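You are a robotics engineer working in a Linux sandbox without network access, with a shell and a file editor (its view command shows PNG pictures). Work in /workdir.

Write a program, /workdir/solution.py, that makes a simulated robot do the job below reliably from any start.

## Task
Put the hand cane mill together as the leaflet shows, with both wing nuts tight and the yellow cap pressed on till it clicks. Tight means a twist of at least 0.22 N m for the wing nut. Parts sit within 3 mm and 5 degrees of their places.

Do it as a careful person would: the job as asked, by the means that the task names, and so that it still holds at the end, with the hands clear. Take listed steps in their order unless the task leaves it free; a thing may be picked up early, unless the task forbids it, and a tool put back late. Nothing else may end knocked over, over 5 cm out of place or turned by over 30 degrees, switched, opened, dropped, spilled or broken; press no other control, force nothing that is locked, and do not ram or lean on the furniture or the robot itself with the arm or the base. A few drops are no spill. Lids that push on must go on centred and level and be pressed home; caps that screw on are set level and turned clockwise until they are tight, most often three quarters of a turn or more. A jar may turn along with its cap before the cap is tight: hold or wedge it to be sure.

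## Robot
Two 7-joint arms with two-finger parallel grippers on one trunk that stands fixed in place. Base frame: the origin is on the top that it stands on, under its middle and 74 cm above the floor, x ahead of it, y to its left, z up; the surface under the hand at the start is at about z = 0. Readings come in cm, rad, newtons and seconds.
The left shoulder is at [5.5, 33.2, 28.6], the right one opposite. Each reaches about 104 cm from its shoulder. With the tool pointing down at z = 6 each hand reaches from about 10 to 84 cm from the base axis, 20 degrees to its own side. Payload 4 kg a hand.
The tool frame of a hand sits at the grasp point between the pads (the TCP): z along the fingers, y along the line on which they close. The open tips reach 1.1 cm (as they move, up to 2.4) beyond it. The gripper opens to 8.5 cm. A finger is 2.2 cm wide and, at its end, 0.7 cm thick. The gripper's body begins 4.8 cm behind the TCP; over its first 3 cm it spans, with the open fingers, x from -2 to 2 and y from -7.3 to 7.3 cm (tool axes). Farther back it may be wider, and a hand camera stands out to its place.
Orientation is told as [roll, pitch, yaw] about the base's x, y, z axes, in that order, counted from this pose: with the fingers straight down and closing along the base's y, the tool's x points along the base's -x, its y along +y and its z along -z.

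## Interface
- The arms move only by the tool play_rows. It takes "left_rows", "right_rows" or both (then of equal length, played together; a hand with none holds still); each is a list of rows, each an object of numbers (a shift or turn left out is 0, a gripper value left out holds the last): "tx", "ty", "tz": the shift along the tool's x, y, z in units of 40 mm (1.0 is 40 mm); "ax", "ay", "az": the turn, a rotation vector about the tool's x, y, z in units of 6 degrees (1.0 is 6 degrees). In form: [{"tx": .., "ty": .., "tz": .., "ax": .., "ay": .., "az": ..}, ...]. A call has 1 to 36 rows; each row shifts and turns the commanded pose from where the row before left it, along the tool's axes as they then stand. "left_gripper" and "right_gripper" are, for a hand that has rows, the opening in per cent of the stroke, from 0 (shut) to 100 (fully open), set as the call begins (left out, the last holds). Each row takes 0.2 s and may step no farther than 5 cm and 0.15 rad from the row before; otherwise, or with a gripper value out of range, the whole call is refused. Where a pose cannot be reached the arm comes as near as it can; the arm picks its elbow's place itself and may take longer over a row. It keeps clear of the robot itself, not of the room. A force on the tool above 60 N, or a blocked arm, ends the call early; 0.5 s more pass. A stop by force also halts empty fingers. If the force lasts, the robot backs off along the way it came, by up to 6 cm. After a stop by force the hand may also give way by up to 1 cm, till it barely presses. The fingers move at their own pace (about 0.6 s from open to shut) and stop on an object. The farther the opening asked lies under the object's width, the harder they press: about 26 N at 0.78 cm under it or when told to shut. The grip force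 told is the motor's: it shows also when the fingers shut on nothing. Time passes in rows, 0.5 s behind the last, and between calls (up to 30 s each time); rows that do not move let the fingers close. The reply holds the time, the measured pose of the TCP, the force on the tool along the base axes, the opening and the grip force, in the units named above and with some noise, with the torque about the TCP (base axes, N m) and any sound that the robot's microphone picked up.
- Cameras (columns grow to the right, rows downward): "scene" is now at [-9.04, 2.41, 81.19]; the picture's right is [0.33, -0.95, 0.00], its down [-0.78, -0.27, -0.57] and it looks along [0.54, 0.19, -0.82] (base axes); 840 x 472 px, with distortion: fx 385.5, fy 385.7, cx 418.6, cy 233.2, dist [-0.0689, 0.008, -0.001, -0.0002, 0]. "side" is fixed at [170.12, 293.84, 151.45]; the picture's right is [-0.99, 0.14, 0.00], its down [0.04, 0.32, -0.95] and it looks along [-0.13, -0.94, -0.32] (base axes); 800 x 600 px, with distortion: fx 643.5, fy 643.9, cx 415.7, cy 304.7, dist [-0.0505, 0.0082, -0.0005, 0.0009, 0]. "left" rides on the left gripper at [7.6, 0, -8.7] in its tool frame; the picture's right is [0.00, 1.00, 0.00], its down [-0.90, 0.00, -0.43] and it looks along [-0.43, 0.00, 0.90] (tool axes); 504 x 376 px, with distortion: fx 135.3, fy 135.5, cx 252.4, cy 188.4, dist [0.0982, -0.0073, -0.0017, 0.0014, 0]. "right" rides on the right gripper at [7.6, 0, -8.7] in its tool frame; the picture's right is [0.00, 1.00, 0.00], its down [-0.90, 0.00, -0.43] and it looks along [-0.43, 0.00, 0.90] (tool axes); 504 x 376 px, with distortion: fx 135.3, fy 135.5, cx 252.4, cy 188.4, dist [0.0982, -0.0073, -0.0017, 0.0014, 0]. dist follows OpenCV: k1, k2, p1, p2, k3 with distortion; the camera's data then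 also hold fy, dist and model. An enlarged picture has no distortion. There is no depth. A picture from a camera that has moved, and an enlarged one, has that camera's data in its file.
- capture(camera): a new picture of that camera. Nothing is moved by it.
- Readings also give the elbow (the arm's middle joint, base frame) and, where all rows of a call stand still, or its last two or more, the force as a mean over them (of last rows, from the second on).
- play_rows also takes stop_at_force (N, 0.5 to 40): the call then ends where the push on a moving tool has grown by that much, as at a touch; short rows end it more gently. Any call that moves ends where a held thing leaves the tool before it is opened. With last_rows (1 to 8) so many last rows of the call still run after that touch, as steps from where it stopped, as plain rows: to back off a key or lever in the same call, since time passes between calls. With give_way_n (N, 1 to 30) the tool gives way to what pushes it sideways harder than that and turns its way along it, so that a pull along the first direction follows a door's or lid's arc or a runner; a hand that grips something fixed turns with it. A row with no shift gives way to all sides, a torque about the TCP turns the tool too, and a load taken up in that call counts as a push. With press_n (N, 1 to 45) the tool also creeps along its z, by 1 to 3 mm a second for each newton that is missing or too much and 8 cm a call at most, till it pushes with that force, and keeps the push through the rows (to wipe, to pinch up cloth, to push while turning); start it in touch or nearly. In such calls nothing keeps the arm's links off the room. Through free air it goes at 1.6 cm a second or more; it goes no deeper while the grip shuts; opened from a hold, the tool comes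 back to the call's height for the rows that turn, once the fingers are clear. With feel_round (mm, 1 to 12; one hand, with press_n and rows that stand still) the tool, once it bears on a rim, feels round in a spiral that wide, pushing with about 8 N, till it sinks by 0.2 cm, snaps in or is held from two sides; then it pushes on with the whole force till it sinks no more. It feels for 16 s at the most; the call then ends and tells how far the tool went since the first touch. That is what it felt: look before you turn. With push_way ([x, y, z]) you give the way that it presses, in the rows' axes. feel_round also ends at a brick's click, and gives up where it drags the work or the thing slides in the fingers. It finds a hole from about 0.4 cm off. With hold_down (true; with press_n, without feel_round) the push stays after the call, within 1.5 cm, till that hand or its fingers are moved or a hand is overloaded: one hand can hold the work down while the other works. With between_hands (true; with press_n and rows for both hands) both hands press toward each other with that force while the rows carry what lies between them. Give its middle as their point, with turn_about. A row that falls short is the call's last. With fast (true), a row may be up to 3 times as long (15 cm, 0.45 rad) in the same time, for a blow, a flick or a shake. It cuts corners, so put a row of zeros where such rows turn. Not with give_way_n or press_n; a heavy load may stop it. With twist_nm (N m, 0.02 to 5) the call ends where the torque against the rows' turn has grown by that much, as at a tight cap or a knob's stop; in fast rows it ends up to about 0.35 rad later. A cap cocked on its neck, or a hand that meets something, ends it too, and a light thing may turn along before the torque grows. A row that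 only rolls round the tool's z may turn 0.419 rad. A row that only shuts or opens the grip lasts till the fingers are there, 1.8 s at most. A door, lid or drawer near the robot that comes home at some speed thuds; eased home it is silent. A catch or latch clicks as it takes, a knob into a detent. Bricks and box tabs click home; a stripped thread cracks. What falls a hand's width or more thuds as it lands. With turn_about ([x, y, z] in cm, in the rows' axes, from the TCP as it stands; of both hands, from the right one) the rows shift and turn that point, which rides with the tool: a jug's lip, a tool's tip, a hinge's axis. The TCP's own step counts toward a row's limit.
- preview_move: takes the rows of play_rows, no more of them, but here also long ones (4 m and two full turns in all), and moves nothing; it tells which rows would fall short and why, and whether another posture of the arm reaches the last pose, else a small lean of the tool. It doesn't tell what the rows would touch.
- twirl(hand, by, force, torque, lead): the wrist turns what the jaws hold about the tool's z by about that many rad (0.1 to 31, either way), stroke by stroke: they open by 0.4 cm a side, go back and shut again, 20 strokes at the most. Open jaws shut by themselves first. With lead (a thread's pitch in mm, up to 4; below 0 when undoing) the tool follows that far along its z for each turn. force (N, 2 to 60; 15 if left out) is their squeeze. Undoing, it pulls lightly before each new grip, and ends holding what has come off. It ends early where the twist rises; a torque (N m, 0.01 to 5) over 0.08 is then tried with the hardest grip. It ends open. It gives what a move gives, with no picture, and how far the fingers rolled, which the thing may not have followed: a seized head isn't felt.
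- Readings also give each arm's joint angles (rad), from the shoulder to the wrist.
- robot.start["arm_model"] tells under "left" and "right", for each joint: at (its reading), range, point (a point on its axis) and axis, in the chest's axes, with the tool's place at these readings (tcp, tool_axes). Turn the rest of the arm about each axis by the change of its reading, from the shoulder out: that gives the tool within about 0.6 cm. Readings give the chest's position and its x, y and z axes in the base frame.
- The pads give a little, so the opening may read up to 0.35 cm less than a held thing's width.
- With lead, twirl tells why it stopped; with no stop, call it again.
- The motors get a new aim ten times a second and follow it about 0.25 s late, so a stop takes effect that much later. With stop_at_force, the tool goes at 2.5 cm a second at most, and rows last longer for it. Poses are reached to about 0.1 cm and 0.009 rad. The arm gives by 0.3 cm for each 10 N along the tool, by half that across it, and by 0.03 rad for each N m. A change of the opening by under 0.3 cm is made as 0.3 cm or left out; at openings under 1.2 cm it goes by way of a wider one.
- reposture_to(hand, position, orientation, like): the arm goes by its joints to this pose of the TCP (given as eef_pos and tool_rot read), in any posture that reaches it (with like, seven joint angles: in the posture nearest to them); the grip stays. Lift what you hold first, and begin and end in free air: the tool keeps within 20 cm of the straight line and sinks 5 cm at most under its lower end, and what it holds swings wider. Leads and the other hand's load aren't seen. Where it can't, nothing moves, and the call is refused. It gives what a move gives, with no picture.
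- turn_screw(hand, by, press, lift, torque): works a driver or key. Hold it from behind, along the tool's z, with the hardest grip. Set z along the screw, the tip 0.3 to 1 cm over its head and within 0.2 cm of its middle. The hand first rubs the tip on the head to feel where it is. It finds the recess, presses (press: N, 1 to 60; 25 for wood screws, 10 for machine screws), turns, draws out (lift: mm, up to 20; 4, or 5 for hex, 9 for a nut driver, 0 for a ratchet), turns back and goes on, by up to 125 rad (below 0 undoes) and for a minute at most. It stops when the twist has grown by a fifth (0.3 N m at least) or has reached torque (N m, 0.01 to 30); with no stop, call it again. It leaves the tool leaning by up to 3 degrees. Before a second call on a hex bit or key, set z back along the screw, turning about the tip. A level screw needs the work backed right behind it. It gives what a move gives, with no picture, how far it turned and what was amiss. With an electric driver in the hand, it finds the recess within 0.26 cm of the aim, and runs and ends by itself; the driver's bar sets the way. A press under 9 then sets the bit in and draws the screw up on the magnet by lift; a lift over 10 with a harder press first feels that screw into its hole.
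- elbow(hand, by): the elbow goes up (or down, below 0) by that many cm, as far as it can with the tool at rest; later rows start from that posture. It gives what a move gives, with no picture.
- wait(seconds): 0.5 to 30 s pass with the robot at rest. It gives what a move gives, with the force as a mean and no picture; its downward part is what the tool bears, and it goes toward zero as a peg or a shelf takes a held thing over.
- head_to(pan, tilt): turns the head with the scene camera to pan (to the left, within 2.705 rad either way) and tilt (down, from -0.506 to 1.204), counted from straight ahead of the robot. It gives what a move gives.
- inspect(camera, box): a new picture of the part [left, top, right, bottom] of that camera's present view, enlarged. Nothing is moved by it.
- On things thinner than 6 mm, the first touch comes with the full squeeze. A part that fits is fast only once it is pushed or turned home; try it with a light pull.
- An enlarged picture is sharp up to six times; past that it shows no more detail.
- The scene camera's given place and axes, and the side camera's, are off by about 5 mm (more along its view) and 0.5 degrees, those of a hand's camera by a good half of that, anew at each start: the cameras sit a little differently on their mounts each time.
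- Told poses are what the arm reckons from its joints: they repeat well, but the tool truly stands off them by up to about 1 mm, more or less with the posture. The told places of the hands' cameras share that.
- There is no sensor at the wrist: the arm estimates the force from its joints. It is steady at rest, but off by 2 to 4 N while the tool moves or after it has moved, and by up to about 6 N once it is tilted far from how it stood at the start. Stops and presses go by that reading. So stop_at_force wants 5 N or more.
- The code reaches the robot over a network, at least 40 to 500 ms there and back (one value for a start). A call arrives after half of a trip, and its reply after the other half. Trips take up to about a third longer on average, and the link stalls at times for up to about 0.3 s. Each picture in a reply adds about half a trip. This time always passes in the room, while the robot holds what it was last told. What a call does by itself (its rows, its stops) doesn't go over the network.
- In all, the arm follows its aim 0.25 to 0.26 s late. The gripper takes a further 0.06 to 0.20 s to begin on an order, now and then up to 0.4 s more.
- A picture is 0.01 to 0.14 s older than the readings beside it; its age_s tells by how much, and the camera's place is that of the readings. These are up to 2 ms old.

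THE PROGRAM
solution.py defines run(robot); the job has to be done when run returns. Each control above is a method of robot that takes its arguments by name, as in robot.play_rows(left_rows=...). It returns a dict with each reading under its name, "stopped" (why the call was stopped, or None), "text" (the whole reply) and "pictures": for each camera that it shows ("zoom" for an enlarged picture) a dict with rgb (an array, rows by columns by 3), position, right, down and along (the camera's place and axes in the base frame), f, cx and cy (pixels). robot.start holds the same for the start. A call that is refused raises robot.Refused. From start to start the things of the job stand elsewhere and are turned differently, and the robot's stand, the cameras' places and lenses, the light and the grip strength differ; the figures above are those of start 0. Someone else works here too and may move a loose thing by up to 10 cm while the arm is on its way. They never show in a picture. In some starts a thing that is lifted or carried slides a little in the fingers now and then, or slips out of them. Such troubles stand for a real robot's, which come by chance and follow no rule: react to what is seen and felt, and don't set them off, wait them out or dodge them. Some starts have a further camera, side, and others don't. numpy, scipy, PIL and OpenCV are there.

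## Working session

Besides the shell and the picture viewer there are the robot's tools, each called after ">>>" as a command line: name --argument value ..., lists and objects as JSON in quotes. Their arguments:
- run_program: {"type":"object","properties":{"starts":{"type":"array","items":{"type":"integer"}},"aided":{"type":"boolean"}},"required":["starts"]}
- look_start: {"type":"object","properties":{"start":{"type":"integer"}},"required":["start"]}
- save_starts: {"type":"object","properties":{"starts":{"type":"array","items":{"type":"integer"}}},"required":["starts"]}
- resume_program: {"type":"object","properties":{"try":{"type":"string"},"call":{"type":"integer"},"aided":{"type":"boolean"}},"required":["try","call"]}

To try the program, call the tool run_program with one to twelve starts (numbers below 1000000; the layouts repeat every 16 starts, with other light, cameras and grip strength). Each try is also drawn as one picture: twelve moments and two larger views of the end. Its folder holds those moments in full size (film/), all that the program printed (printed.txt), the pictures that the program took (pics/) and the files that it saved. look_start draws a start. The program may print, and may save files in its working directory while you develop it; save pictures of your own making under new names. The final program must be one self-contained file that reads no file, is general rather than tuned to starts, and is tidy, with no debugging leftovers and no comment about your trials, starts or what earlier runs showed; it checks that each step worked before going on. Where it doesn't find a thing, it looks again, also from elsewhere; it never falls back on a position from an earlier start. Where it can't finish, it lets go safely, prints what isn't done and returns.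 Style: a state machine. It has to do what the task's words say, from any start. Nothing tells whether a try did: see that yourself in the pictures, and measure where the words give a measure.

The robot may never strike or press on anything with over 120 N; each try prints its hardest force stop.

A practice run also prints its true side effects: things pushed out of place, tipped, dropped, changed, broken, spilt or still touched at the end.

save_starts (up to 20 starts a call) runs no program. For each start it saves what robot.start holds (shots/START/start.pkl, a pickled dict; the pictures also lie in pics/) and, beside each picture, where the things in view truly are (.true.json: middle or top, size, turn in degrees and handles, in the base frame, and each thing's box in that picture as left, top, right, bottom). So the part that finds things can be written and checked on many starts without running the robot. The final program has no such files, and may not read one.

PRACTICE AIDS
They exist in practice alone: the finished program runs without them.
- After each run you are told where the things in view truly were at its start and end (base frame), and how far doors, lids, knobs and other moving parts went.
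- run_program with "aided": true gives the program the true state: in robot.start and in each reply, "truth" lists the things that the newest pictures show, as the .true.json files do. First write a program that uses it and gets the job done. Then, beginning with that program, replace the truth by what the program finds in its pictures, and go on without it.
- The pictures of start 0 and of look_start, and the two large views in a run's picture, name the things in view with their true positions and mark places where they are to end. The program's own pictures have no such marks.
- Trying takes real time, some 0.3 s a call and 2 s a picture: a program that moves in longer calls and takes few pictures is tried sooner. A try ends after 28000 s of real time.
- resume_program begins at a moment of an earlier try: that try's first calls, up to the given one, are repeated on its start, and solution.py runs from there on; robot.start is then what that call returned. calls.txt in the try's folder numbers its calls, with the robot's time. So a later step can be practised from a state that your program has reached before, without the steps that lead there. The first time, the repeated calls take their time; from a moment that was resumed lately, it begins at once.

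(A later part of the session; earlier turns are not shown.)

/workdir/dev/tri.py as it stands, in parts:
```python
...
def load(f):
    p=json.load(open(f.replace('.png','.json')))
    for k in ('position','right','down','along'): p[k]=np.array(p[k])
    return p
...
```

```bash
cd /workdir && ls -R | head -100 && cat src/a_geom.py
```

```text
.:
dev
pics
runs
shots
solution.py
src
start0

./dev:
exp_head.py
kin.py
lib0.py
m1.py
m2.py
m3.py
m4.py
meas.py
mont.py
tri.py

./pics:

./runs:
002_start6
003_start6
004_start6
005_start0
006_start2
007_start0
008_start0

./runs/002_start6:
calls.txt
film
film.png
pics
printed.txt
solution.py

./runs/002_start6/film:
00_0s.png
01_0s.png
02_0s.png
03_0s.png
04_0s.png
05_0s.png
06_5s.png
07_5s.png
08_5s.png
09_5s.png
10_5s.png
11_5s.png

./runs/002_start6/pics:
000_left.json
000_left.png
000_right.json
000_right.png
000_scene.json
000_scene.png
000_side.json
000_side.png
001_zoom.json
001_zoom.png
002_left.json
002_left.png
003_zoom.json
003_zoom.png
004_zoom.json
004_zoom.png

./runs/003_start6:
calls.txt
film
film.png
pics
printed.txt
solution.py

./runs/003_start6/film:
00_0s.png
01_0s.png
02_0s.png
03_5s.png
04_5s.png
05_5s.png
06_5s.png
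07_5s.png
08_5s.png
09_6s.png
10_6s.png
11_6s.png

./runs/003_start6/pics:
000_left.json
000_left.png
000_right.json
000_right.png
000_scene.json
import math

import cv2
import numpy as np
from scipy.spatial import ConvexHull
from scipy.spatial.transform import Rotation

# ----------------------------------------------------------------------------------------------
# Geometry. Lengths are in cm, angles in rad, poses are 4 x 4 matrices.
# ----------------------------------------------------------------------------------------------
PI = math.pi
UP = np.array([0.0, 0.0, 1.0])


def shift(x=0.0, y=0.0, z=0.0):
    pose = np.eye(4)
    pose[:3, 3] = x, y, z
    return pose


def turn(x=0.0, y=0.0, z=0.0):
    """The pose of a rotation vector."""
    pose = np.eye(4)
    pose[:3, :3] = cv2.Rodrigues(np.array([x, y, z], float))[0]
    return pose


def inverse(pose):
    back = np.eye(4)
    back[:3, :3] = pose[:3, :3].T
    back[:3, 3] = -pose[:3, :3].T @ pose[:3, 3]
    return back


def apply(pose, points):
    return np.asarray(points, float) @ pose[:3, :3].T + pose[:3, 3]


def rotvec(pose):
    return Rotation.from_matrix(pose[:3, :3]).as_rotvec()


def unit(vectors):
    vectors = np.asarray(vectors, float)
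    return vectors / np.maximum(np.linalg.norm(vectors, axis=-1, keepdims=True), 1e-12)


def wrap(angle, period=2 * PI):
    return (angle + period / 2) % period - period / 2


def heading(vector):
    return math.atan2(vector[1], vector[0])


def ring(radius, z, sides=24, phase=0.0, x=0.0, y=0.0):
    angles = phase + np.arange(sides) * 2 * PI / sides
    return np.c_[x + radius * np.cos(angles), y + radius * np.sin(angles), np.full(sides, float(z))]


class Shape:
    """A body made of convex solids, with lines drawn on it (the rims of holes)."""

    def __init__(self):
        self.solids = []
        self.corners = []
        self.edges = np.zeros((0, 13))  # two ends, the normals of both faces, sharp or not

    @property
    def girth(self):
        """Roughly the body's size."""
        return float(np.linalg.norm(np.ptp(np.vstack(self.corners), axis=0)))

    def hull(self, points, drawn=True):
        points = np.asarray(points, float)
        hull = ConvexHull(points)
        planes = hull.equations
        self.solids.append(planes[np.unique(planes.round(4) + 0.0, axis=0, return_index=True)[1]])
        self.corners.append(points[hull.vertices])
        rows = []
        for i, (triangle, neighbours) in enumerate(zip(hull.simplices, hull.neighbors)):
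            for k, j in enumerate(neighbours):
                bend = planes[i, :3] @ planes[j, :3]
                if drawn and i < j and bend < 0.99999:
                    a, b = points[np.delete(triangle, k)]
                    rows.append([*a, *b, *planes[i, :3], *planes[j, :3], bend < 0.8])
        if rows:
            self.edges = np.vstack([self.edges, rows])
        return self

    def box(self, xs, ys, zs, drawn=True):
        return self.hull([(x, y, z) for x in xs for y in ys for z in zs], drawn)

    def lathe(self, profile, sides=24, drawn=True, **place):
        """A convex solid of revolution about z from its (radius, z) profile."""
        return self.hull(np.vstack([ring(r, z, sides, **place) for r, z in profile]), drawn)

    def outline(self, points, normal):
        points = np.asarray(points, float)
        rows = [[*a, *b, *normal, *normal, 1] for a, b in zip(points, np.roll(points, 1, axis=0))]
        self.edges = np.vstack([self.edges, rows])
        return self

    def hides(self, eye, points, skin=0.03):
        """Which points this body hides from the eye (both in its own frame)."""
        hidden = np.zeros(len(points), bool)
        for planes in self.solids:
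            start = planes[:, :3] @ eye + planes[:, 3] + skin
            rate = (points - eye) @ planes[:, :3].T
            rate[np.abs(rate) < 1e-9] = 1e-9
            crossing = -start / rate
            enters = np.where(rate < 0, crossing, 0).max(1)
            leaves = np.where(rate > 0, crossing, 1).min(1)
            hidden |= enters < leaves
        return hidden

    def seen_edges(self, eye, spacing):
        """Points and directions along the edges that show from the eye, spaced by that angle."""
        a, b = self.edges[:, 0:3], self.edges[:, 3:6]
        sight = eye - a
        first = (self.edges[:, 6:9] * sight).sum(1) > 0
        second = (self.edges[:, 9:12] * sight).sum(1) > 0
        shows = (first != second) | (first & (self.edges[:, 12] > 0))
        a, along, sight = a[shows], (b - a)[shows], sight[shows]
        lengths = np.linalg.norm(np.cross(along, sight), axis=1) / (sight ** 2).sum(1) + 1e-9
        ends = np.cumsum(lengths)
        at = np.arange(spacing / 2, ends[-1] if len(ends) else 0, spacing)
        edge = np.searchsorted(ends, at)
        points = a[edge] + along[edge] * (1 - (ends[edge] - at) / lengths[edge])[:, None]
        free = ~self.hides(eye, points)
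        return points[free], unit(along[edge][free])
```

```bash
cd /workdir && cat src/b_vision.py && cat dev/lib0.py && cat solution.py | tail -80
```

```text
from a_geom import *  # DEV


# ----------------------------------------------------------------------------------------------
# Pictures, and fitting shapes to their edges
# ----------------------------------------------------------------------------------------------
def camera_pose(data):
    pose = shift(*data["position"])
    axes = np.column_stack([data["right"], data["down"], data["along"]])
    pose[:3, :3] = Rotation.from_matrix(axes).as_matrix()
    return pose


class View:
    """An enlarged picture with its camera's pose and the bodies that may stand in its way."""

    def __init__(self, data, pose, screens=()):
        self.rgb = data["rgb"]
        self.focal, self.middle = data["f"], np.array([data["cx"], data["cy"]])
        self.pose = pose
        self.screens = list(screens)
        self.size = np.array(self.rgb.shape[1::-1])
        self.smooth = cv2.GaussianBlur(self.rgb.astype(np.float32), (0, 0), 0.8)
        self.fields = {}

    @property
    def eye(self):
        return self.pose[:3, 3]

    def pixels(self, points):
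        local = (np.asarray(points, float) - self.eye) @ self.pose[:3, :3]
        return self.middle + self.focal * local[..., :2] / np.maximum(local[..., 2:], 1e-3)

    def rays(self, pixels):
        flat = (np.asarray(pixels, float) - self.middle) / self.focal
        return np.concatenate([flat, np.ones_like(flat[..., :1])], -1) @ self.pose[:3, :3].T

    def on_level(self, pixels, z):
        rays = self.rays(pixels)
        return self.eye + rays * ((z - self.eye[2]) / np.minimum(rays[..., 2:], -1e-3))

    def holds(self, pixels, border=3):
        return ((pixels > border) & (pixels < self.size - 1 - border)).all(-1)

    def sample(self, pixels, image=None):
        pixels = np.asarray(pixels, np.float32)
        return cv2.remap(self.smooth if image is None else image, pixels[..., 0], pixels[..., 1],
                         cv2.INTER_LINEAR, borderMode=cv2.BORDER_REPLICATE)

    def clear(self, points, screens=()):
        """Which points lie in the picture with nothing known in front of them."""
        free = self.holds(self.pixels(points))
        for shape, pose in [*self.screens, *screens]:
            back = inverse(pose)
            free &= ~shape.hides(apply(back, self.eye), apply(back, points))
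        return free

    def trace(self, shape, pose, spacing=4.0, screens=()):
        """The shape's visible edge points in the base frame, their pixels and their normals there."""
        points, along = shape.seen_edges(apply(inverse(pose), self.eye), spacing / self.focal)
        points, along = apply(pose, points), along @ pose[:3, :3].T
        free = self.clear(points, screens)
        points, along = points[free], along[free]
        pixels = self.pixels(points)
        tangents = unit(self.pixels(points + 0.01 * along) - pixels)
        return points, pixels, tangents[:, ::-1] * (1, -1)

    def edge_field(self, blur):
        """For each pixel, the way its colour changes as a doubled angle, as long as the edge is clear."""
        level = max(0, round(2 * math.log2(max(blur, 1.0))))
        if level not in self.fields:
            blur = 2 ** (level / 2)
            image = cv2.GaussianBlur(self.smooth, (0, 0), 0.45 * blur)
            across, down = (cv2.Sobel(image, cv2.CV_32F, k, 1 - k, scale=1 / 8) for k in (1, 0))
            field = np.dstack([(across ** 2 - down ** 2).sum(2), 2 * (across * down).sum(2)])
            floor = (2.5 + 0.03 * image.mean(2)) ** 2 / blur
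            field /= (np.linalg.norm(field, axis=2) + floor)[..., None]
            self.fields[level] = cv2.GaussianBlur(field, (0, 0), 0.7 * blur)
        return self.fields[level]

    def edges_across(self, pixels, normals, reach):
        """Where the colour changes along each normal: offsets in pixels, and how clearly (0 to 1)."""
        steps = np.arange(-reach - 2, reach + 3)
        line = pixels[:, None] + steps[None, :, None] * normals[:, None]
        tangents = normals[:, None, ::-1] * (1, -1)
        colour = sum(self.sample(line + k * tangents) for k in (-2, 0, 2)) / 3
        change = np.linalg.norm(colour[:, 2:] - colour[:, :-2], axis=2) / 2
        before, at, after = change[:, :-2], change[:, 1:-1], change[:, 2:]
        peaks = (at >= before) & (at > after)
        offsets = steps[2:-2] + np.where(peaks, (after - before) / np.maximum(4 * at - 2 * before - 2 * after, 1e-6), 0)
        contrast = at / (2.0 + 0.02 * colour[:, 2:-2].mean(2))
        return offsets, peaks * contrast ** 2 / (1 + contrast ** 2) * (1 + 0.15 * np.log1p(contrast))


def settle(slopes, offsets, strengths, reach, stiffness, so_far):
    """The small change of parameters that draws the edge points onto the picture's edges.
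    Neighbouring points err alike, so all together count as no more than 80."""
    change = np.zeros(slopes.shape[1])
    for spread in np.geomspace(reach / 2, max(0.7, reach / 6), 10):
        pull = strengths * np.exp(-0.5 * ((offsets - (slopes @ change)[:, None]) / spread) ** 2)
        total = pull.sum(1)
        weights = total / (total + 0.15) * min(1, 80 / len(total)) / spread ** 2
        aims = (pull * offsets).sum(1) / (total + 1e-9)
        normal = slopes.T @ (slopes * weights[:, None]) + np.diag(stiffness)
        change = np.linalg.solve(normal, slopes.T @ (weights * aims) - stiffness * so_far)
    return change


def moved(pose, change, frame):
    """The pose after a small shift and turn along the axes of frame, about its origin."""
    return frame @ shift(*change[:3]) @ turn(*change[3:]) @ inverse(frame) @ pose


def edge_slopes(view, points, pixels, normals, frame):
    """How far each edge point moves along its normal for each of the six changes in frame."""
    axes = frame[:3, :3].T
    motions = [*axes, *(np.cross(axis, points - frame[:3, 3]) for axis in axes)]
    return np.column_stack([((view.pixels(points + 1e-4 * motion) - pixels) * normals).sum(1) for motion in motions]) * 1e4


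def edge_support(views, shape, pose, screens=()):
    """The share of the shape's visible edge points that lie on an edge, and how many there are."""
    found = []
    for view in views:
        _, pixels, normals = view.trace(shape, pose, 3.0, screens)
        if len(pixels):
            offsets, strengths = view.edges_across(pixels, normals, 2)
            found.append(np.minimum(1, strengths * np.exp(-0.5 * (offsets / 1.1) ** 2)).max(1))
    found = np.concatenate(found) if found else np.zeros(1)
    return float(found.mean()), len(found)


def fit(views, shape, pose, doubt, reaches=(8, 4, 3), frame=None, screens=()):
    """Draws the shape onto the pictures' edges. doubt: how far off the pose may be, along and
    about the axes of frame (upright axes at the shape's origin if left out)."""
    frame = shift(*pose[:3, 3]) if frame is None else frame
    stiffness = 1 / np.maximum(doubt, 1e-6) ** 2
    total = np.zeros(6)
    for reach in reaches:
        slopes, offsets, strengths = [], [], []
        for view in views:
            points, pixels, normals = view.trace(shape, pose, 3.0, screens)
            if len(points):
                slopes.append(edge_slopes(view, points, pixels, normals, frame))
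                offset, strength = view.edges_across(pixels, normals, reach)
                offsets.append(offset)
                strengths.append(strength)
        if sum(map(len, slopes)) < 12:
            break
        change = settle(np.vstack(slopes), np.vstack(offsets), np.vstack(strengths), reach, stiffness, total)
        total += change
        pose = moved(pose, change, frame)
    return pose


def search(view, shape, poses, span, axes=((1, 0, 0), (0, 1, 0)), keep=1, screens=()):
    """Tries the poses, each shifted by up to span along two axes; gives the best (score, pose) pairs."""
    axes = np.array(axes, float)
    scale = view.focal / np.linalg.norm(poses[0][:3, 3] - view.eye)
    step = max(2.0 / scale, span / 9)
    line = np.arange(-round(span / step), round(span / step) + 1) * step
    grid = np.stack(np.meshgrid(line, line), -1).reshape(-1, 2)
    field = view.edge_field(step * scale / 2)
    spacing = max(3.0, shape.girth * scale / 45)
    results = []
    for pose in poses:
        points, pixels, normals = view.trace(shape, pose, spacing, screens)
        if len(points) < 12:
            continue
        motion = np.stack([view.pixels(points + axis) - view.pixels(points - axis) for axis in axes]) / 2
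        tried = view.sample(pixels + np.tensordot(grid, motion, 1), field)
        doubled = np.c_[normals[:, 0] ** 2 - normals[:, 1] ** 2, 2 * normals[:, 0] * normals[:, 1]]
        scores = np.maximum((tried * doubled).sum(2), 0).sum(1) / (len(points) + 8)
        best = scores.argmax()
        results.append((float(scores[best]), shift(*grid[best] @ axes) @ pose))
    return sorted(results, key=lambda result: -result[0])[:keep]
import numpy as np, time, math, pickle, json
from scipy.spatial.transform import Rotation as Rot
R0=np.diag([-1.,1.,-1.])
def rot_of(rpy): return Rot.from_euler('xyz',rpy).as_matrix()@R0
def rpy_of(R): return Rot.from_matrix(R@R0.T).as_euler('xyz').tolist()
def Rx(a): return Rot.from_rotvec([a,0,0]).as_matrix()
def Ry(a): return Rot.from_rotvec([0,a,0]).as_matrix()
def Rz(a): return Rot.from_rotvec([0,0,a]).as_matrix()
class Arm:
    def __init__(s,robot,side):
        s.robot=robot; s.side=side; s.last=robot.start; s.sync()
    def meas(s):
        return np.array(s.last[s.side+'_eef_pos'],float), rot_of(s.last[s.side+'_tool_rot'])
    def sync(s): s.P,s.R=s.meas()
    def rows(s,P,R,step=4.0,ang=0.14):
        rv=Rot.from_matrix(s.R.T@R).as_rotvec(); d=np.array(P,float)-s.P
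        n=max(1,int(math.ceil(max(np.linalg.norm(d)/step,np.linalg.norm(rv)/ang))))
        out=[]
        for i in range(n):
            t=s.R.T@(d/n)/4.0; a=rv/n/math.radians(6)
            out.append(dict(tx=float(t[0]),ty=float(t[1]),tz=float(t[2]),ax=float(a[0]),ay=float(a[1]),az=float(a[2])))
            s.R=s.R@Rot.from_rotvec(rv/n).as_matrix()
        s.P=np.array(P,float)
        return out
    def go(s,P,R=None,grip=None,step=4.0,ang=0.14,**kw):
        rows=s.rows(P,s.R if R is None else R,step,ang)
        for i in range(0,len(rows),36):
            a={s.side+'_rows':rows[i:i+36]}
            if grip is not None: a[s.side+'_gripper']=grip
            s.last=s.robot.play_rows(**a,**kw)
            if s.last['stopped']: print('STOP',s.last['stopped']); s.sync(); break
        P2,R2=s.meas()
        print(s.side,'cmd',s.P.round(2),'err',(P2-s.P).round(2),np.round(Rot.from_matrix(R2@s.R.T).as_rotvec(),3),'F',s.last[s.side+'_contact_force'],'w',s.last[s.side+'_grip_width'],'q',s.last[s.side+'_joint angles'],'t',s.last['clock'])
        return s.last
def project(pic,P):
    d=np.asarray(P,float)-pic['position']
    x=d@pic['right']/(d@pic['along']); y=d@pic['down']/(d@pic['along'])
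    if 'dist' in pic:
        k1,k2,p1,p2,k3=pic['dist']; r2=x*x+y*y; k=1+k1*r2+k2*r2*r2+k3*r2**3
        x,y=x*k+2*p1*x*y+p2*(r2+2*x*x), y*k+p1*(r2+2*y*y)+2*p2*x*y
    return np.stack([pic['cx']+pic['f']*x,pic['cy']+pic.get('fy',pic['f'])*y],-1)
CAM=np.array([7.6,0,-8.7])
def campic(arm):
    P,R=arm.meas()
    return dict(position=P+R@CAM,right=R@np.array([0,1.,0]),down=R@np.array([-0.9022,0,-0.4314]),along=R@np.array([-0.4314,0,0.9022]),f=135.3,fy=135.5,cx=252.4,cy=188.4,dist=[0.0982,-0.0073,-0.0017,0.0014,0])
def zoom(arm,X,rad,tag=''):
    p=campic(arm); X=np.array(X,float)
    c=[X+rad*(a*p['right']+b*p['down']*0.75) for a in(-1,1) for b in(-1,1)]
    uv=project(p,np.array(c))
    box=[int(max(0,uv[:,0].min())),int(max(0,uv[:,1].min())),int(min(503,uv[:,0].max())),int(min(375,uv[:,1].max()))]
    r=arm.robot.inspect(camera=arm.side,box=box)
    z=r['pictures']['zoom']; z['tag']=tag; z['side']=arm.side; z['P'],z['R']=arm.meas(); z['grip']=arm.last[arm.side+'_grip_width']; z['q']=arm.last[arm.side+'_joint angles']
    SHOTS.append(z)
    return z
SHOTS=[]
def view(arm,X,R,dist,off=0.0):
    "camera looks at X along its optical axis turned by off towards the fingers"
    a=math.radians(25.56)+off
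    d=R@np.array([-math.sin(a),0,math.cos(a)])
    return arm.go(np.array(X,float)-d*dist-R@CAM,R)
def save(name='shots.pkl'): pickle.dump(SHOTS,open(name,'wb'))
def Ry(a): return Rot.from_rotvec([0,a,0]).as_matrix()
def Rz(a): return Rot.from_rotvec([0,0,a]).as_matrix()
class Arm:
    def __init__(s,robot,side):
        s.robot=robot; s.side=side; s.last=robot.start; s.sync()
    def meas(s):
        return np.array(s.last[s.side+'_eef_pos'],float), rot_of(s.last[s.side+'_tool_rot'])
    def sync(s): s.P,s.R=s.meas()
    def rows(s,P,R,step=4.0,ang=0.14):
        rv=Rot.from_matrix(s.R.T@R).as_rotvec(); d=np.array(P,float)-s.P
        n=max(1,int(math.ceil(max(np.linalg.norm(d)/step,np.linalg.norm(rv)/ang))))
        out=[]
        for i in range(n):
            t=s.R.T@(d/n)/4.0; a=rv/n/math.radians(6)
            out.append(dict(tx=float(t[0]),ty=float(t[1]),tz=float(t[2]),ax=float(a[0]),ay=float(a[1]),az=float(a[2])))
            s.R=s.R@Rot.from_rotvec(rv/n).as_matrix()
        s.P=np.array(P,float)
        return out
    def go(s,P,R=None,grip=None,step=4.0,ang=0.14,**kw):
        rows=s.rows(P,s.R if R is None else R,step,ang)
        for i in range(0,len(rows),36):
            a={s.side+'_rows':rows[i:i+36]}
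            if grip is not None: a[s.side+'_gripper']=grip
            s.last=s.robot.play_rows(**a,**kw)
            if s.last['stopped']: print('STOP',s.last['stopped']); s.sync(); break
        P2,R2=s.meas()
        print(s.side,'cmd',s.P.round(2),'err',(P2-s.P).round(2),np.round(Rot.from_matrix(R2@s.R.T).as_rotvec(),3),'F',s.last[s.side+'_contact_force'],'w',s.last[s.side+'_grip_width'],'q',s.last[s.side+'_joint angles'],'t',s.last['clock'])
        return s.last
def project(pic,P):
    d=np.asarray(P,float)-pic['position']
    x=d@pic['right']/(d@pic['along']); y=d@pic['down']/(d@pic['along'])
    if 'dist' in pic:
        k1,k2,p1,p2,k3=pic['dist']; r2=x*x+y*y; k=1+k1*r2+k2*r2*r2+k3*r2**3
        x,y=x*k+2*p1*x*y+p2*(r2+2*x*x), y*k+p1*(r2+2*y*y)+2*p2*x*y
    return np.stack([pic['cx']+pic['f']*x,pic['cy']+pic.get('fy',pic['f'])*y],-1)
CAM=np.array([7.6,0,-8.7])
def campic(arm):
    P,R=arm.meas()
    return dict(position=P+R@CAM,right=R@np.array([0,1.,0]),down=R@np.array([-0.9022,0,-0.4314]),along=R@np.array([-0.4314,0,0.9022]),f=135.3,fy=135.5,cx=252.4,cy=188.4,dist=[0.0982,-0.0073,-0.0017,0.0014,0])
def zoom(arm,X,rad,tag=''):
    p=campic(arm); X=np.array(X,float)
    c=[X+rad*(a*p['right']+b*p['down']*0.75) for a in(-1,1) for b in(-1,1)]
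    uv=project(p,np.array(c))
    box=[int(max(0,uv[:,0].min())),int(max(0,uv[:,1].min())),int(min(503,uv[:,0].max())),int(min(375,uv[:,1].max()))]
    r=arm.robot.inspect(camera=arm.side,box=box)
    z=r['pictures']['zoom']; z['tag']=tag; z['side']=arm.side; z['P'],z['R']=arm.meas(); z['grip']=arm.last[arm.side+'_grip_width']; z['q']=arm.last[arm.side+'_joint angles']
    SHOTS.append(z)
    return z
SHOTS=[]
def view(arm,X,R,dist,off=0.0):
    "camera looks at X along its optical axis turned by off towards the fingers"
    a=math.radians(25.56)+off
    d=R@np.array([-math.sin(a),0,math.cos(a)])
    return arm.go(np.array(X,float)-d*dist-R@CAM,R)
def save(name='shots.pkl'): pickle.dump(SHOTS,open(name,'wb'))
def szoom(robot,X,rad,tag=''):
    p=robot.start['pictures']['scene']; X=np.array(X,float)
    c=[X+rad*(a*p['right']+b*p['down']*0.56) for a in(-1,1) for b in(-1,1)]
    uv=project(p,np.array(c))
    box=[int(max(0,uv[:,0].min())),int(max(0,uv[:,1].min())),int(min(839,uv[:,0].max())),int(min(471,uv[:,1].max()))]
    z=robot.inspect(camera='scene',box=box)['pictures']['zoom']; z['tag']=tag; SHOTS.append(z); return z
def run(robot):
    L=Arm(robot,'left'); R=Arm(robot,'right')
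    def s(rad,off):
        P,Rm=R.meas(); z=szoom(robot,P+Rm[:,2]*off,rad,'hand'); z['P'],z['R']=P,Rm; z['grip']=R.last['right_grip_width']
    R.go([33,5,36],Ry(0.65)@R0)
    R.last=robot.wait(seconds=0.5)
    s(22,-8); s(9,-1)
    R.go(R.P,grip=30); R.last=robot.wait(seconds=0.5); s(9,-1)
    R.go(R.P,R.R@Rz(1.57)); s(22,-8); s(7,0)
    R.go([30,-20,30],Rz(2.5)@R0)
    R.go([22,-14,14],Rz(2.5)@R0)
    for g in (100,70,40,15,0):
        R.go(R.P,grip=g); R.last=robot.wait(seconds=0.5)
        zoom(R,R.P+R.R[:,2]*0.5,max(2.5,2.2+g/100*4.25),'fing')
    R.go([22,-14,30],grip=100)
    C=np.array([40.5,27.5,6])
    for yaw,pitch,dist in [(1.4,0,42),(2.2,0.3,35),(3.14,0.3,34),(2.4,-0.3,42),(1.57,-0.4,42)]:
        view(R,C,Rz(yaw)@Ry(pitch)@R0,dist); zoom(R,C,17,'base')
    save()
```

View /workdir/start0/pics/000_scene.png

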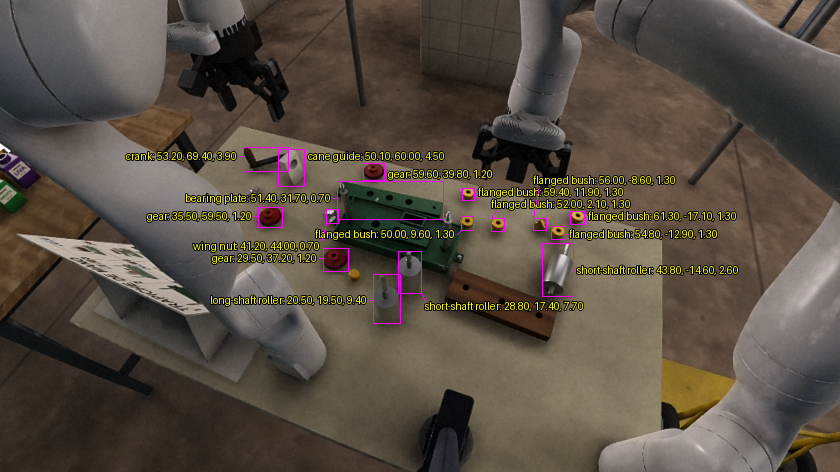

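```bash
cd /workdir && cat dev/kin.py && cat dev/meas.py && cat dev/mont.py && ls shots/0 shots/0/pics && python3 -c "
import json
t=json.load(open('shots/0/pics/000_scene.true.json'))
print(json.dumps(t)[:3000])"
```

```text
import numpy as np, math, pickle
from scipy.spatial.transform import Rotation as Rot
def axang(a,t):
    K=np.array([[0,-a[2],a[1]],[a[2],0,-a[0]],[-a[1],a[0],0]]); return np.eye(3)+math.sin(t)*K+(1-math.cos(t))*K@K
class Kin:
    def __init__(s,start,side):
        m=start['arm_model'][side]; A=np.array(start['chest axes']).T; c=np.array(start['chest position'])
        s.at=np.array(m['at']); s.lim=np.array(m['range']); s.pt=np.array(m['point'])@A.T+c; s.ax=np.array(m['axis'])@A.T
        s.ax/=np.linalg.norm(s.ax,axis=1)[:,None]
        s.tcp=A@np.array(m['tcp'])+c; s.R=A@np.array(m['tool_axes']).T
    def fk(s,q):
        R=np.eye(3);t=np.zeros(3);P=[];A=[]
        for i in range(7):
            P.append(R@s.pt[i]+t);A.append(R@s.ax[i])
            Q=axang(s.ax[i],q[i]-s.at[i]); t=t+R@(s.pt[i]-Q@s.pt[i]); R=R@Q
        return R@s.tcp+t,R@s.R,np.array(P),np.array(A)
    def ik(s,P,R,q,n=60):
        q=np.array(q,float)
        for _ in range(n):
            p,r,pt,ax=s.fk(q)
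            e=np.r_[(P-p)/30,Rot.from_matrix(R@r.T).as_rotvec()]
            if np.abs(e).max()<1e-4: break
            J=np.r_[np.cross(ax,p-pt).T/30,ax.T]; J[:,2]=0
            d=J.T@np.linalg.solve(J@J.T+1e-3*np.eye(6),e); q+=d*min(1,0.5/np.abs(d).max())
        return q,np.abs(e).max()
if __name__=='__main__':
    d=pickle.load(open('/workdir/shots/0/start.pkl','rb'))
    np.set_printoptions(precision=3,suppress=True)
    for side in('left','right'):
        k=Kin(d,side); p,r,pt,ax=k.fk(np.zeros(7)); print(side,p,r,np.c_[pt,ax],sep='\n')
import sys,pickle; sys.path[:0]=['/workdir/src','/workdir/dev']
from b_vision import *
from PIL import Image
np.set_printoptions(precision=3,suppress=True,linewidth=200)
def draw(view,items,scale=2,col=(255,0,255)):
    im=cv2.resize(view.rgb,None,fx=scale,fy=scale,interpolation=cv2.INTER_CUBIC).copy()
    for shape,pose in items:
        _,px,_=view.trace(shape,pose,3.0)
        for u,v in (px+0.5)*scale-0.5: cv2.circle(im,(int(round(u)),int(round(v))),0,col,-1)
    return im
def tile(ims,cols,out):
    h=max(i.shape[0] for i in ims);w=max(i.shape[1] for i in ims)
    M=np.zeros((h*((len(ims)+cols-1)//cols),w*cols,3),np.uint8)
    for k,i in enumerate(ims): M[k//cols*h:k//cols*h+i.shape[0],k%cols*w:k%cols*w+i.shape[1]]=i
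    Image.fromarray(M).save(out)
def bundle(build,x0,sig,reaches=(12,8,5,3,3),verbose=True):
    """build(x)-> list of (view,campose,shape,pose); shape topology must not depend on x; numeric slopes via edge ends"""
    x=np.array(x0,float); sig=np.array(sig,float)
    for reach in reaches:
        items=build(x); pert=[build(x+np.eye(len(x))[k]*1e-3) for k in range(len(x))]
        S=[];O=[];W=[];cnt=[]
        for n,(view,cp,shape,pose) in enumerate(items):
            view.pose=cp
            pts,px,nr=view.trace(shape,pose,3.0)
            if len(pts)==0: cnt.append(0); continue
            loc=apply(inverse(pose),pts); a=shape.edges[:,:3]; d=shape.edges[:,3:6]-a
            t=np.clip(((loc[:,None]-a)*d).sum(2)/(d*d).sum(1),0,1); dist=np.linalg.norm(a+t[...,None]*d-loc[:,None],axis=2); e=dist.argmin(1); t=t[np.arange(len(e)),e]
            sl=[]
            from scipy.spatial import cKDTree
            for k in range(len(x)):
                _,cp2,sh2,pose2=pert[k][n]
                if sh2 is shape: l2=loc
                else:
                    tr=cKDTree(np.vstack(sh2.corners+[sh2.edges[:,:3],sh2.edges[:,3:6]])); A=tr.data[tr.query(a[e])[1]]; B=tr.data[tr.query(a[e]+d[e])[1]]
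                    l2=A+t[:,None]*(B-A)
                view.pose=cp2; sl.append(((view.pixels(apply(pose2,l2))-px)*nr).sum(1)/1e-3)
            view.pose=cp
            o,w=view.edges_across(px,nr,reach); S.append(np.array(sl).T);O.append(o);W.append(w);cnt.append(len(o))
        S=np.vstack(S);O=np.vstack(O);W=np.vstack(W)
        ch,N=settle(S,O,W,np.geomspace(reach/2,max(0.7,reach/6),12),1/sig**2)
        x+=ch
    r=O-(S@ch)[:,None]; k=(W*np.exp(-r**2/2)).argmax(1); rr=r[np.arange(len(k)),k]; ok=(np.abs(rr)<1.5)&(W[np.arange(len(k)),k]>0.3)
    if verbose: print('support',ok.mean().round(3),'rms',np.sqrt((rr[ok]**2).mean()).round(3),[round(float(c.mean()),2) for c in np.split(ok,np.cumsum(cnt)[:-1]) if len(c)])
    return x,np.sqrt(np.diag(np.linalg.inv(N)))
def toolpose(z):
    T=np.eye(4);T[:3,:3]=z['R'];T[:3,3]=z['P'];return T
MOUNT=np.eye(4);MOUNT[:3,:3]=Rotation.from_matrix(np.array([[0,1,0],[-0.9028,0,-0.43],[-0.43,0,0.9028]]).T).as_matrix();MOUNT[:3,3]=7.62,0,-8.65

def settle(slopes, offsets, strengths, spreads, stiffness):
    """The small change of parameters that draws the edge points onto the picture's edges."""
    change = np.zeros(slopes.shape[1])
    for spread in spreads:
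        pull = strengths * np.exp(-0.5 * ((offsets - (slopes @ change)[:, None]) / spread) ** 2)
        total = pull.sum(1)
        weights = total / (total + 0.15)
        aims = (pull * offsets).sum(1) / (total + 1e-9)
        normal = slopes.T @ (slopes * weights[:, None]) + np.diag(stiffness * spread ** 2)
        change = np.linalg.solve(normal, slopes.T @ (weights * aims))
    return change, normal


import sys
from PIL import Image, ImageDraw
def mont(files,out,cols=2,scale=1.0,label=True):
    ims=[Image.open(f).convert('RGB') for f in files]
    ims=[i.resize((int(i.width*scale),int(i.height*scale)),Image.LANCZOS) if scale!=1 else i for i in ims]
    w=max(i.width for i in ims); h=max(i.height for i in ims)
    M=Image.new('RGB',(w*cols,h*((len(ims)+cols-1)//cols)))
    for k,i in enumerate(ims):
        if label: ImageDraw.Draw(i).text((3,3),files[k].split('/')[-1],fill=(0,255,255))
        M.paste(i,((k%cols)*w,(k//cols)*h))
    M.save(out)
if __name__=='__main__':
    mont(sys.argv[4:],sys.argv[1],int(sys.argv[2]),float(sys.argv[3]))
shots/0:
pics
start.pkl

shots/0/pics:
000_left.json
000_left.png
000_left.true.json
000_right.json
000_right.png
000_right.true.json
000_scene.json
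000_scene.png
000_scene.true.json
000_side.json
000_side.png
000_side.true.json
{"time_s": 0.0, "things": [{"name": "flanged bush", "centre": [50.0, 9.6, 1.3], "size": [3.2, 3.2, 2.5], "yaw": 90.0, "tilt": 0, "foot_top_z": [0.0, 2.5], "box": [461, 216, 473, 230]}, {"name": "flanged bush", "centre": [52.0, 2.1, 1.3], "size": [3.2, 3.2, 2.5], "yaw": -7.0, "tilt": 0, "foot_top_z": [0.0, 2.5], "box": [491, 218, 504, 231]}, {"name": "flanged bush", "centre": [61.3, -17.1, 1.3], "size": [3.2, 3.2, 2.5], "yaw": 77.0, "tilt": 0, "foot_top_z": [0.0, 2.5], "box": [570, 211, 584, 224]}, {"name": "flanged bush", "centre": [59.4, 11.9, 1.3], "size": [3.2, 3.2, 2.5], "yaw": 27.0, "tilt": 0, "foot_top_z": [0.0, 2.5], "box": [462, 188, 474, 200]}, {"name": "flanged bush", "centre": [56.0, -8.6, 1.3], "size": [3.2, 3.2, 2.5], "yaw": 155.0, "tilt": 64, "foot_top_z": [-1.1, 3.7], "box": [533, 218, 546, 230]}, {"name": "flanged bush", "centre": [54.8, -12.9, 1.3], "size": [3.2, 3.2, 2.5], "yaw": -75.0, "tilt": 0, "foot_top_z": [0.0, 2.5], "box": [551, 226, 565, 239]}, {"name": "short-shaft roller", "centre": [28.8, 17.4, 7.7], "size": [5.2, 5.2, 15.4], "yaw": -63.0, "tilt": 0, "foot_top_z": [0.0, 15.4], "box": [398, 251, 421, 293]}, {"name": "gear", "centre": [59.6, 39.8, 1.2], "size": [5.3, 5.3, 2.4], "yaw": 71.0, "tilt": 0, "foot_top_z": [0.0, 2.4], "box": [363, 163, 384, 180]}, {"name": "long-shaft roller", "centre": [20.5, 19.5, 9.4], "size": [5.2, 5.2, 18.8], "yaw": 99.0, "tilt": 0, "foot_top_z": [0.0, 18.8], "box": [373, 274, 400, 323]}, {"name": "gear", "centre": [29.5, 37.2, 1.2], "size": [5.3, 5.3, 2.4], "yaw": 6.0, "tilt": 0, "foot_top_z": [0.0, 2.4], "box": [323, 248, 348, 271]}, {"name": "short-shaft roller", "centre": [43.8, -14.6, 2.6], "size": [5.2, 5.2, 15.4], "yaw": -98.0,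 "tilt": 90, "foot_top_z": [-0.5, 5.6], "box": [542, 243, 573, 296]}, {"name": "gear", "centre": [35.5, 59.5, 1.2], "size": [5.3, 5.3, 2.4], "yaw": 158.0, "tilt": 0, "foot_top_z": [0.0, 2.4], "box": [258, 207, 282, 227]}, {"name": "bearing plate", "centre": [51.4, 31.7, 0.7], "size": [29.0, 4.4, 1.4], "yaw": 94.0, "tilt": 0, "foot_top_z": [0.0, 1.4], "box": [337, 181, 443, 219]}, {"name": "crank", "centre": [53.2, 69.4, 3.9], "size": [13.4, 2.7, 7.8], "yaw": 132.0, "tilt": 0, "foot_top_z": [0.0, 7.8], "box": [243, 147, 288, 171]}, {"name": "cane guide", "centre": [50.1, 60.0, 4.5], "size": [5.0, 2.2, 9.0], "yaw": 171.0, "tilt": 0, "foot_top_z": [0.0, 9.0], "box": [278, 149, 304, 186]}, {"name": "wing nut", "centre": [41.2, 44.0, 0.7], "size": [4.2, 1.8, 2.5], "yaw": -136.0, "tilt": 113, "foot_top_z": [-0.6, 2.0], "box": [326, 209, 338, 223]}]}
```

```bash
cd /workdir && python3 - <<'E'
import json,glob
for s in range(16):
    seen={}
    for f in sorted(glob.glob(f'shots/{s}/pics/*.true.json')):
        t=json.load(open(f))
        items=t if isinstance(t,list) else t.get('things',t)
        for it in items:
            key=json.dumps([it.get('name'),it.get('middle') or it.get('top')])
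            seen[key]=it
    print(s,len(seen))
    if s==0:
        for it in seen.values(): print(it)
E
ls runs/005_start0/pics | head -80
```

```text
0 8
{'name': 'flanged bush', 'centre': [54.8, -12.9, 1.3], 'size': [3.2, 3.2, 2.5], 'yaw': -75.0, 'tilt': 0, 'foot_top_z': [0.0, 2.5], 'box': [545, 372, 551, 377]}
{'name': 'short-shaft roller', 'centre': [43.8, -14.6, 2.6], 'size': [5.2, 5.2, 15.4], 'yaw': -98.0, 'tilt': 90, 'foot_top_z': [-0.5, 5.6], 'box': [552, 366, 580, 376]}
{'name': 'gear', 'centre': [35.5, 59.5, 1.2], 'size': [5.3, 5.3, 2.4], 'yaw': 158.0, 'tilt': 0, 'foot_top_z': [0.0, 2.4], 'box': [635, 437, 649, 447]}
{'name': 'long-shaft roller', 'centre': [20.5, 19.5, 9.4], 'size': [5.2, 5.2, 18.8], 'yaw': 99.0, 'tilt': 0, 'foot_top_z': [0.0, 18.8], 'box': [629, 367, 641, 401]}
{'name': 'bearing plate', 'centre': [51.4, 31.7, 0.7], 'size': [29.0, 4.4, 1.4], 'yaw': 94.0, 'tilt': 0, 'foot_top_z': [0.0, 1.4], 'box': [568, 400, 603, 432]}
{'name': 'crank', 'centre': [53.2, 69.4, 3.9], 'size': [13.4, 2.7, 7.8], 'yaw': 132.0, 'tilt': 0, 'foot_top_z': [0.0, 7.8], 'box': [598, 446, 630, 464]}
{'name': 'cane guide', 'centre': [50.1, 60.0, 4.5], 'size': [5.0, 2.2, 9.0], 'yaw': 171.0, 'tilt': 0, 'foot_top_z': [0.0, 9.0], 'box': [605, 428, 620, 448]}
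{'name': 'wing nut', 'centre': [41.2, 44.0, 0.7], 'size': [4.2, 1.8, 2.5], 'yaw': -136.0, 'tilt': 113, 'foot_top_z': [-0.6, 2.0]}
1 8
2 8
3 8
4 8
5 8
6 8
7 8
8 8
9 8
10 8
11 8
12 8
13 8
14 8
15 8
000_left.json
000_left.png
000_right.json
000_right.png
000_scene.json
000_scene.png
000_side.json
000_side.png
002_zoom.json
002_zoom.png
005_zoom.json
005_zoom.png
007_zoom.json
007_zoom.png
010_zoom.json
010_zoom.png
012_zoom.json
012_zoom.png
015_zoom.json
015_zoom.png
017_zoom.json
017_zoom.png
020_zoom.json
020_zoom.png
022_zoom.json
022_zoom.png
025_zoom.json
025_zoom.png
029_zoom.json
029_zoom.png
033_zoom.json
033_zoom.png
035_zoom.json
035_zoom.png
038_zoom.json
038_zoom.png
040_zoom.json
040_zoom.png
044_zoom.json
044_zoom.png
```

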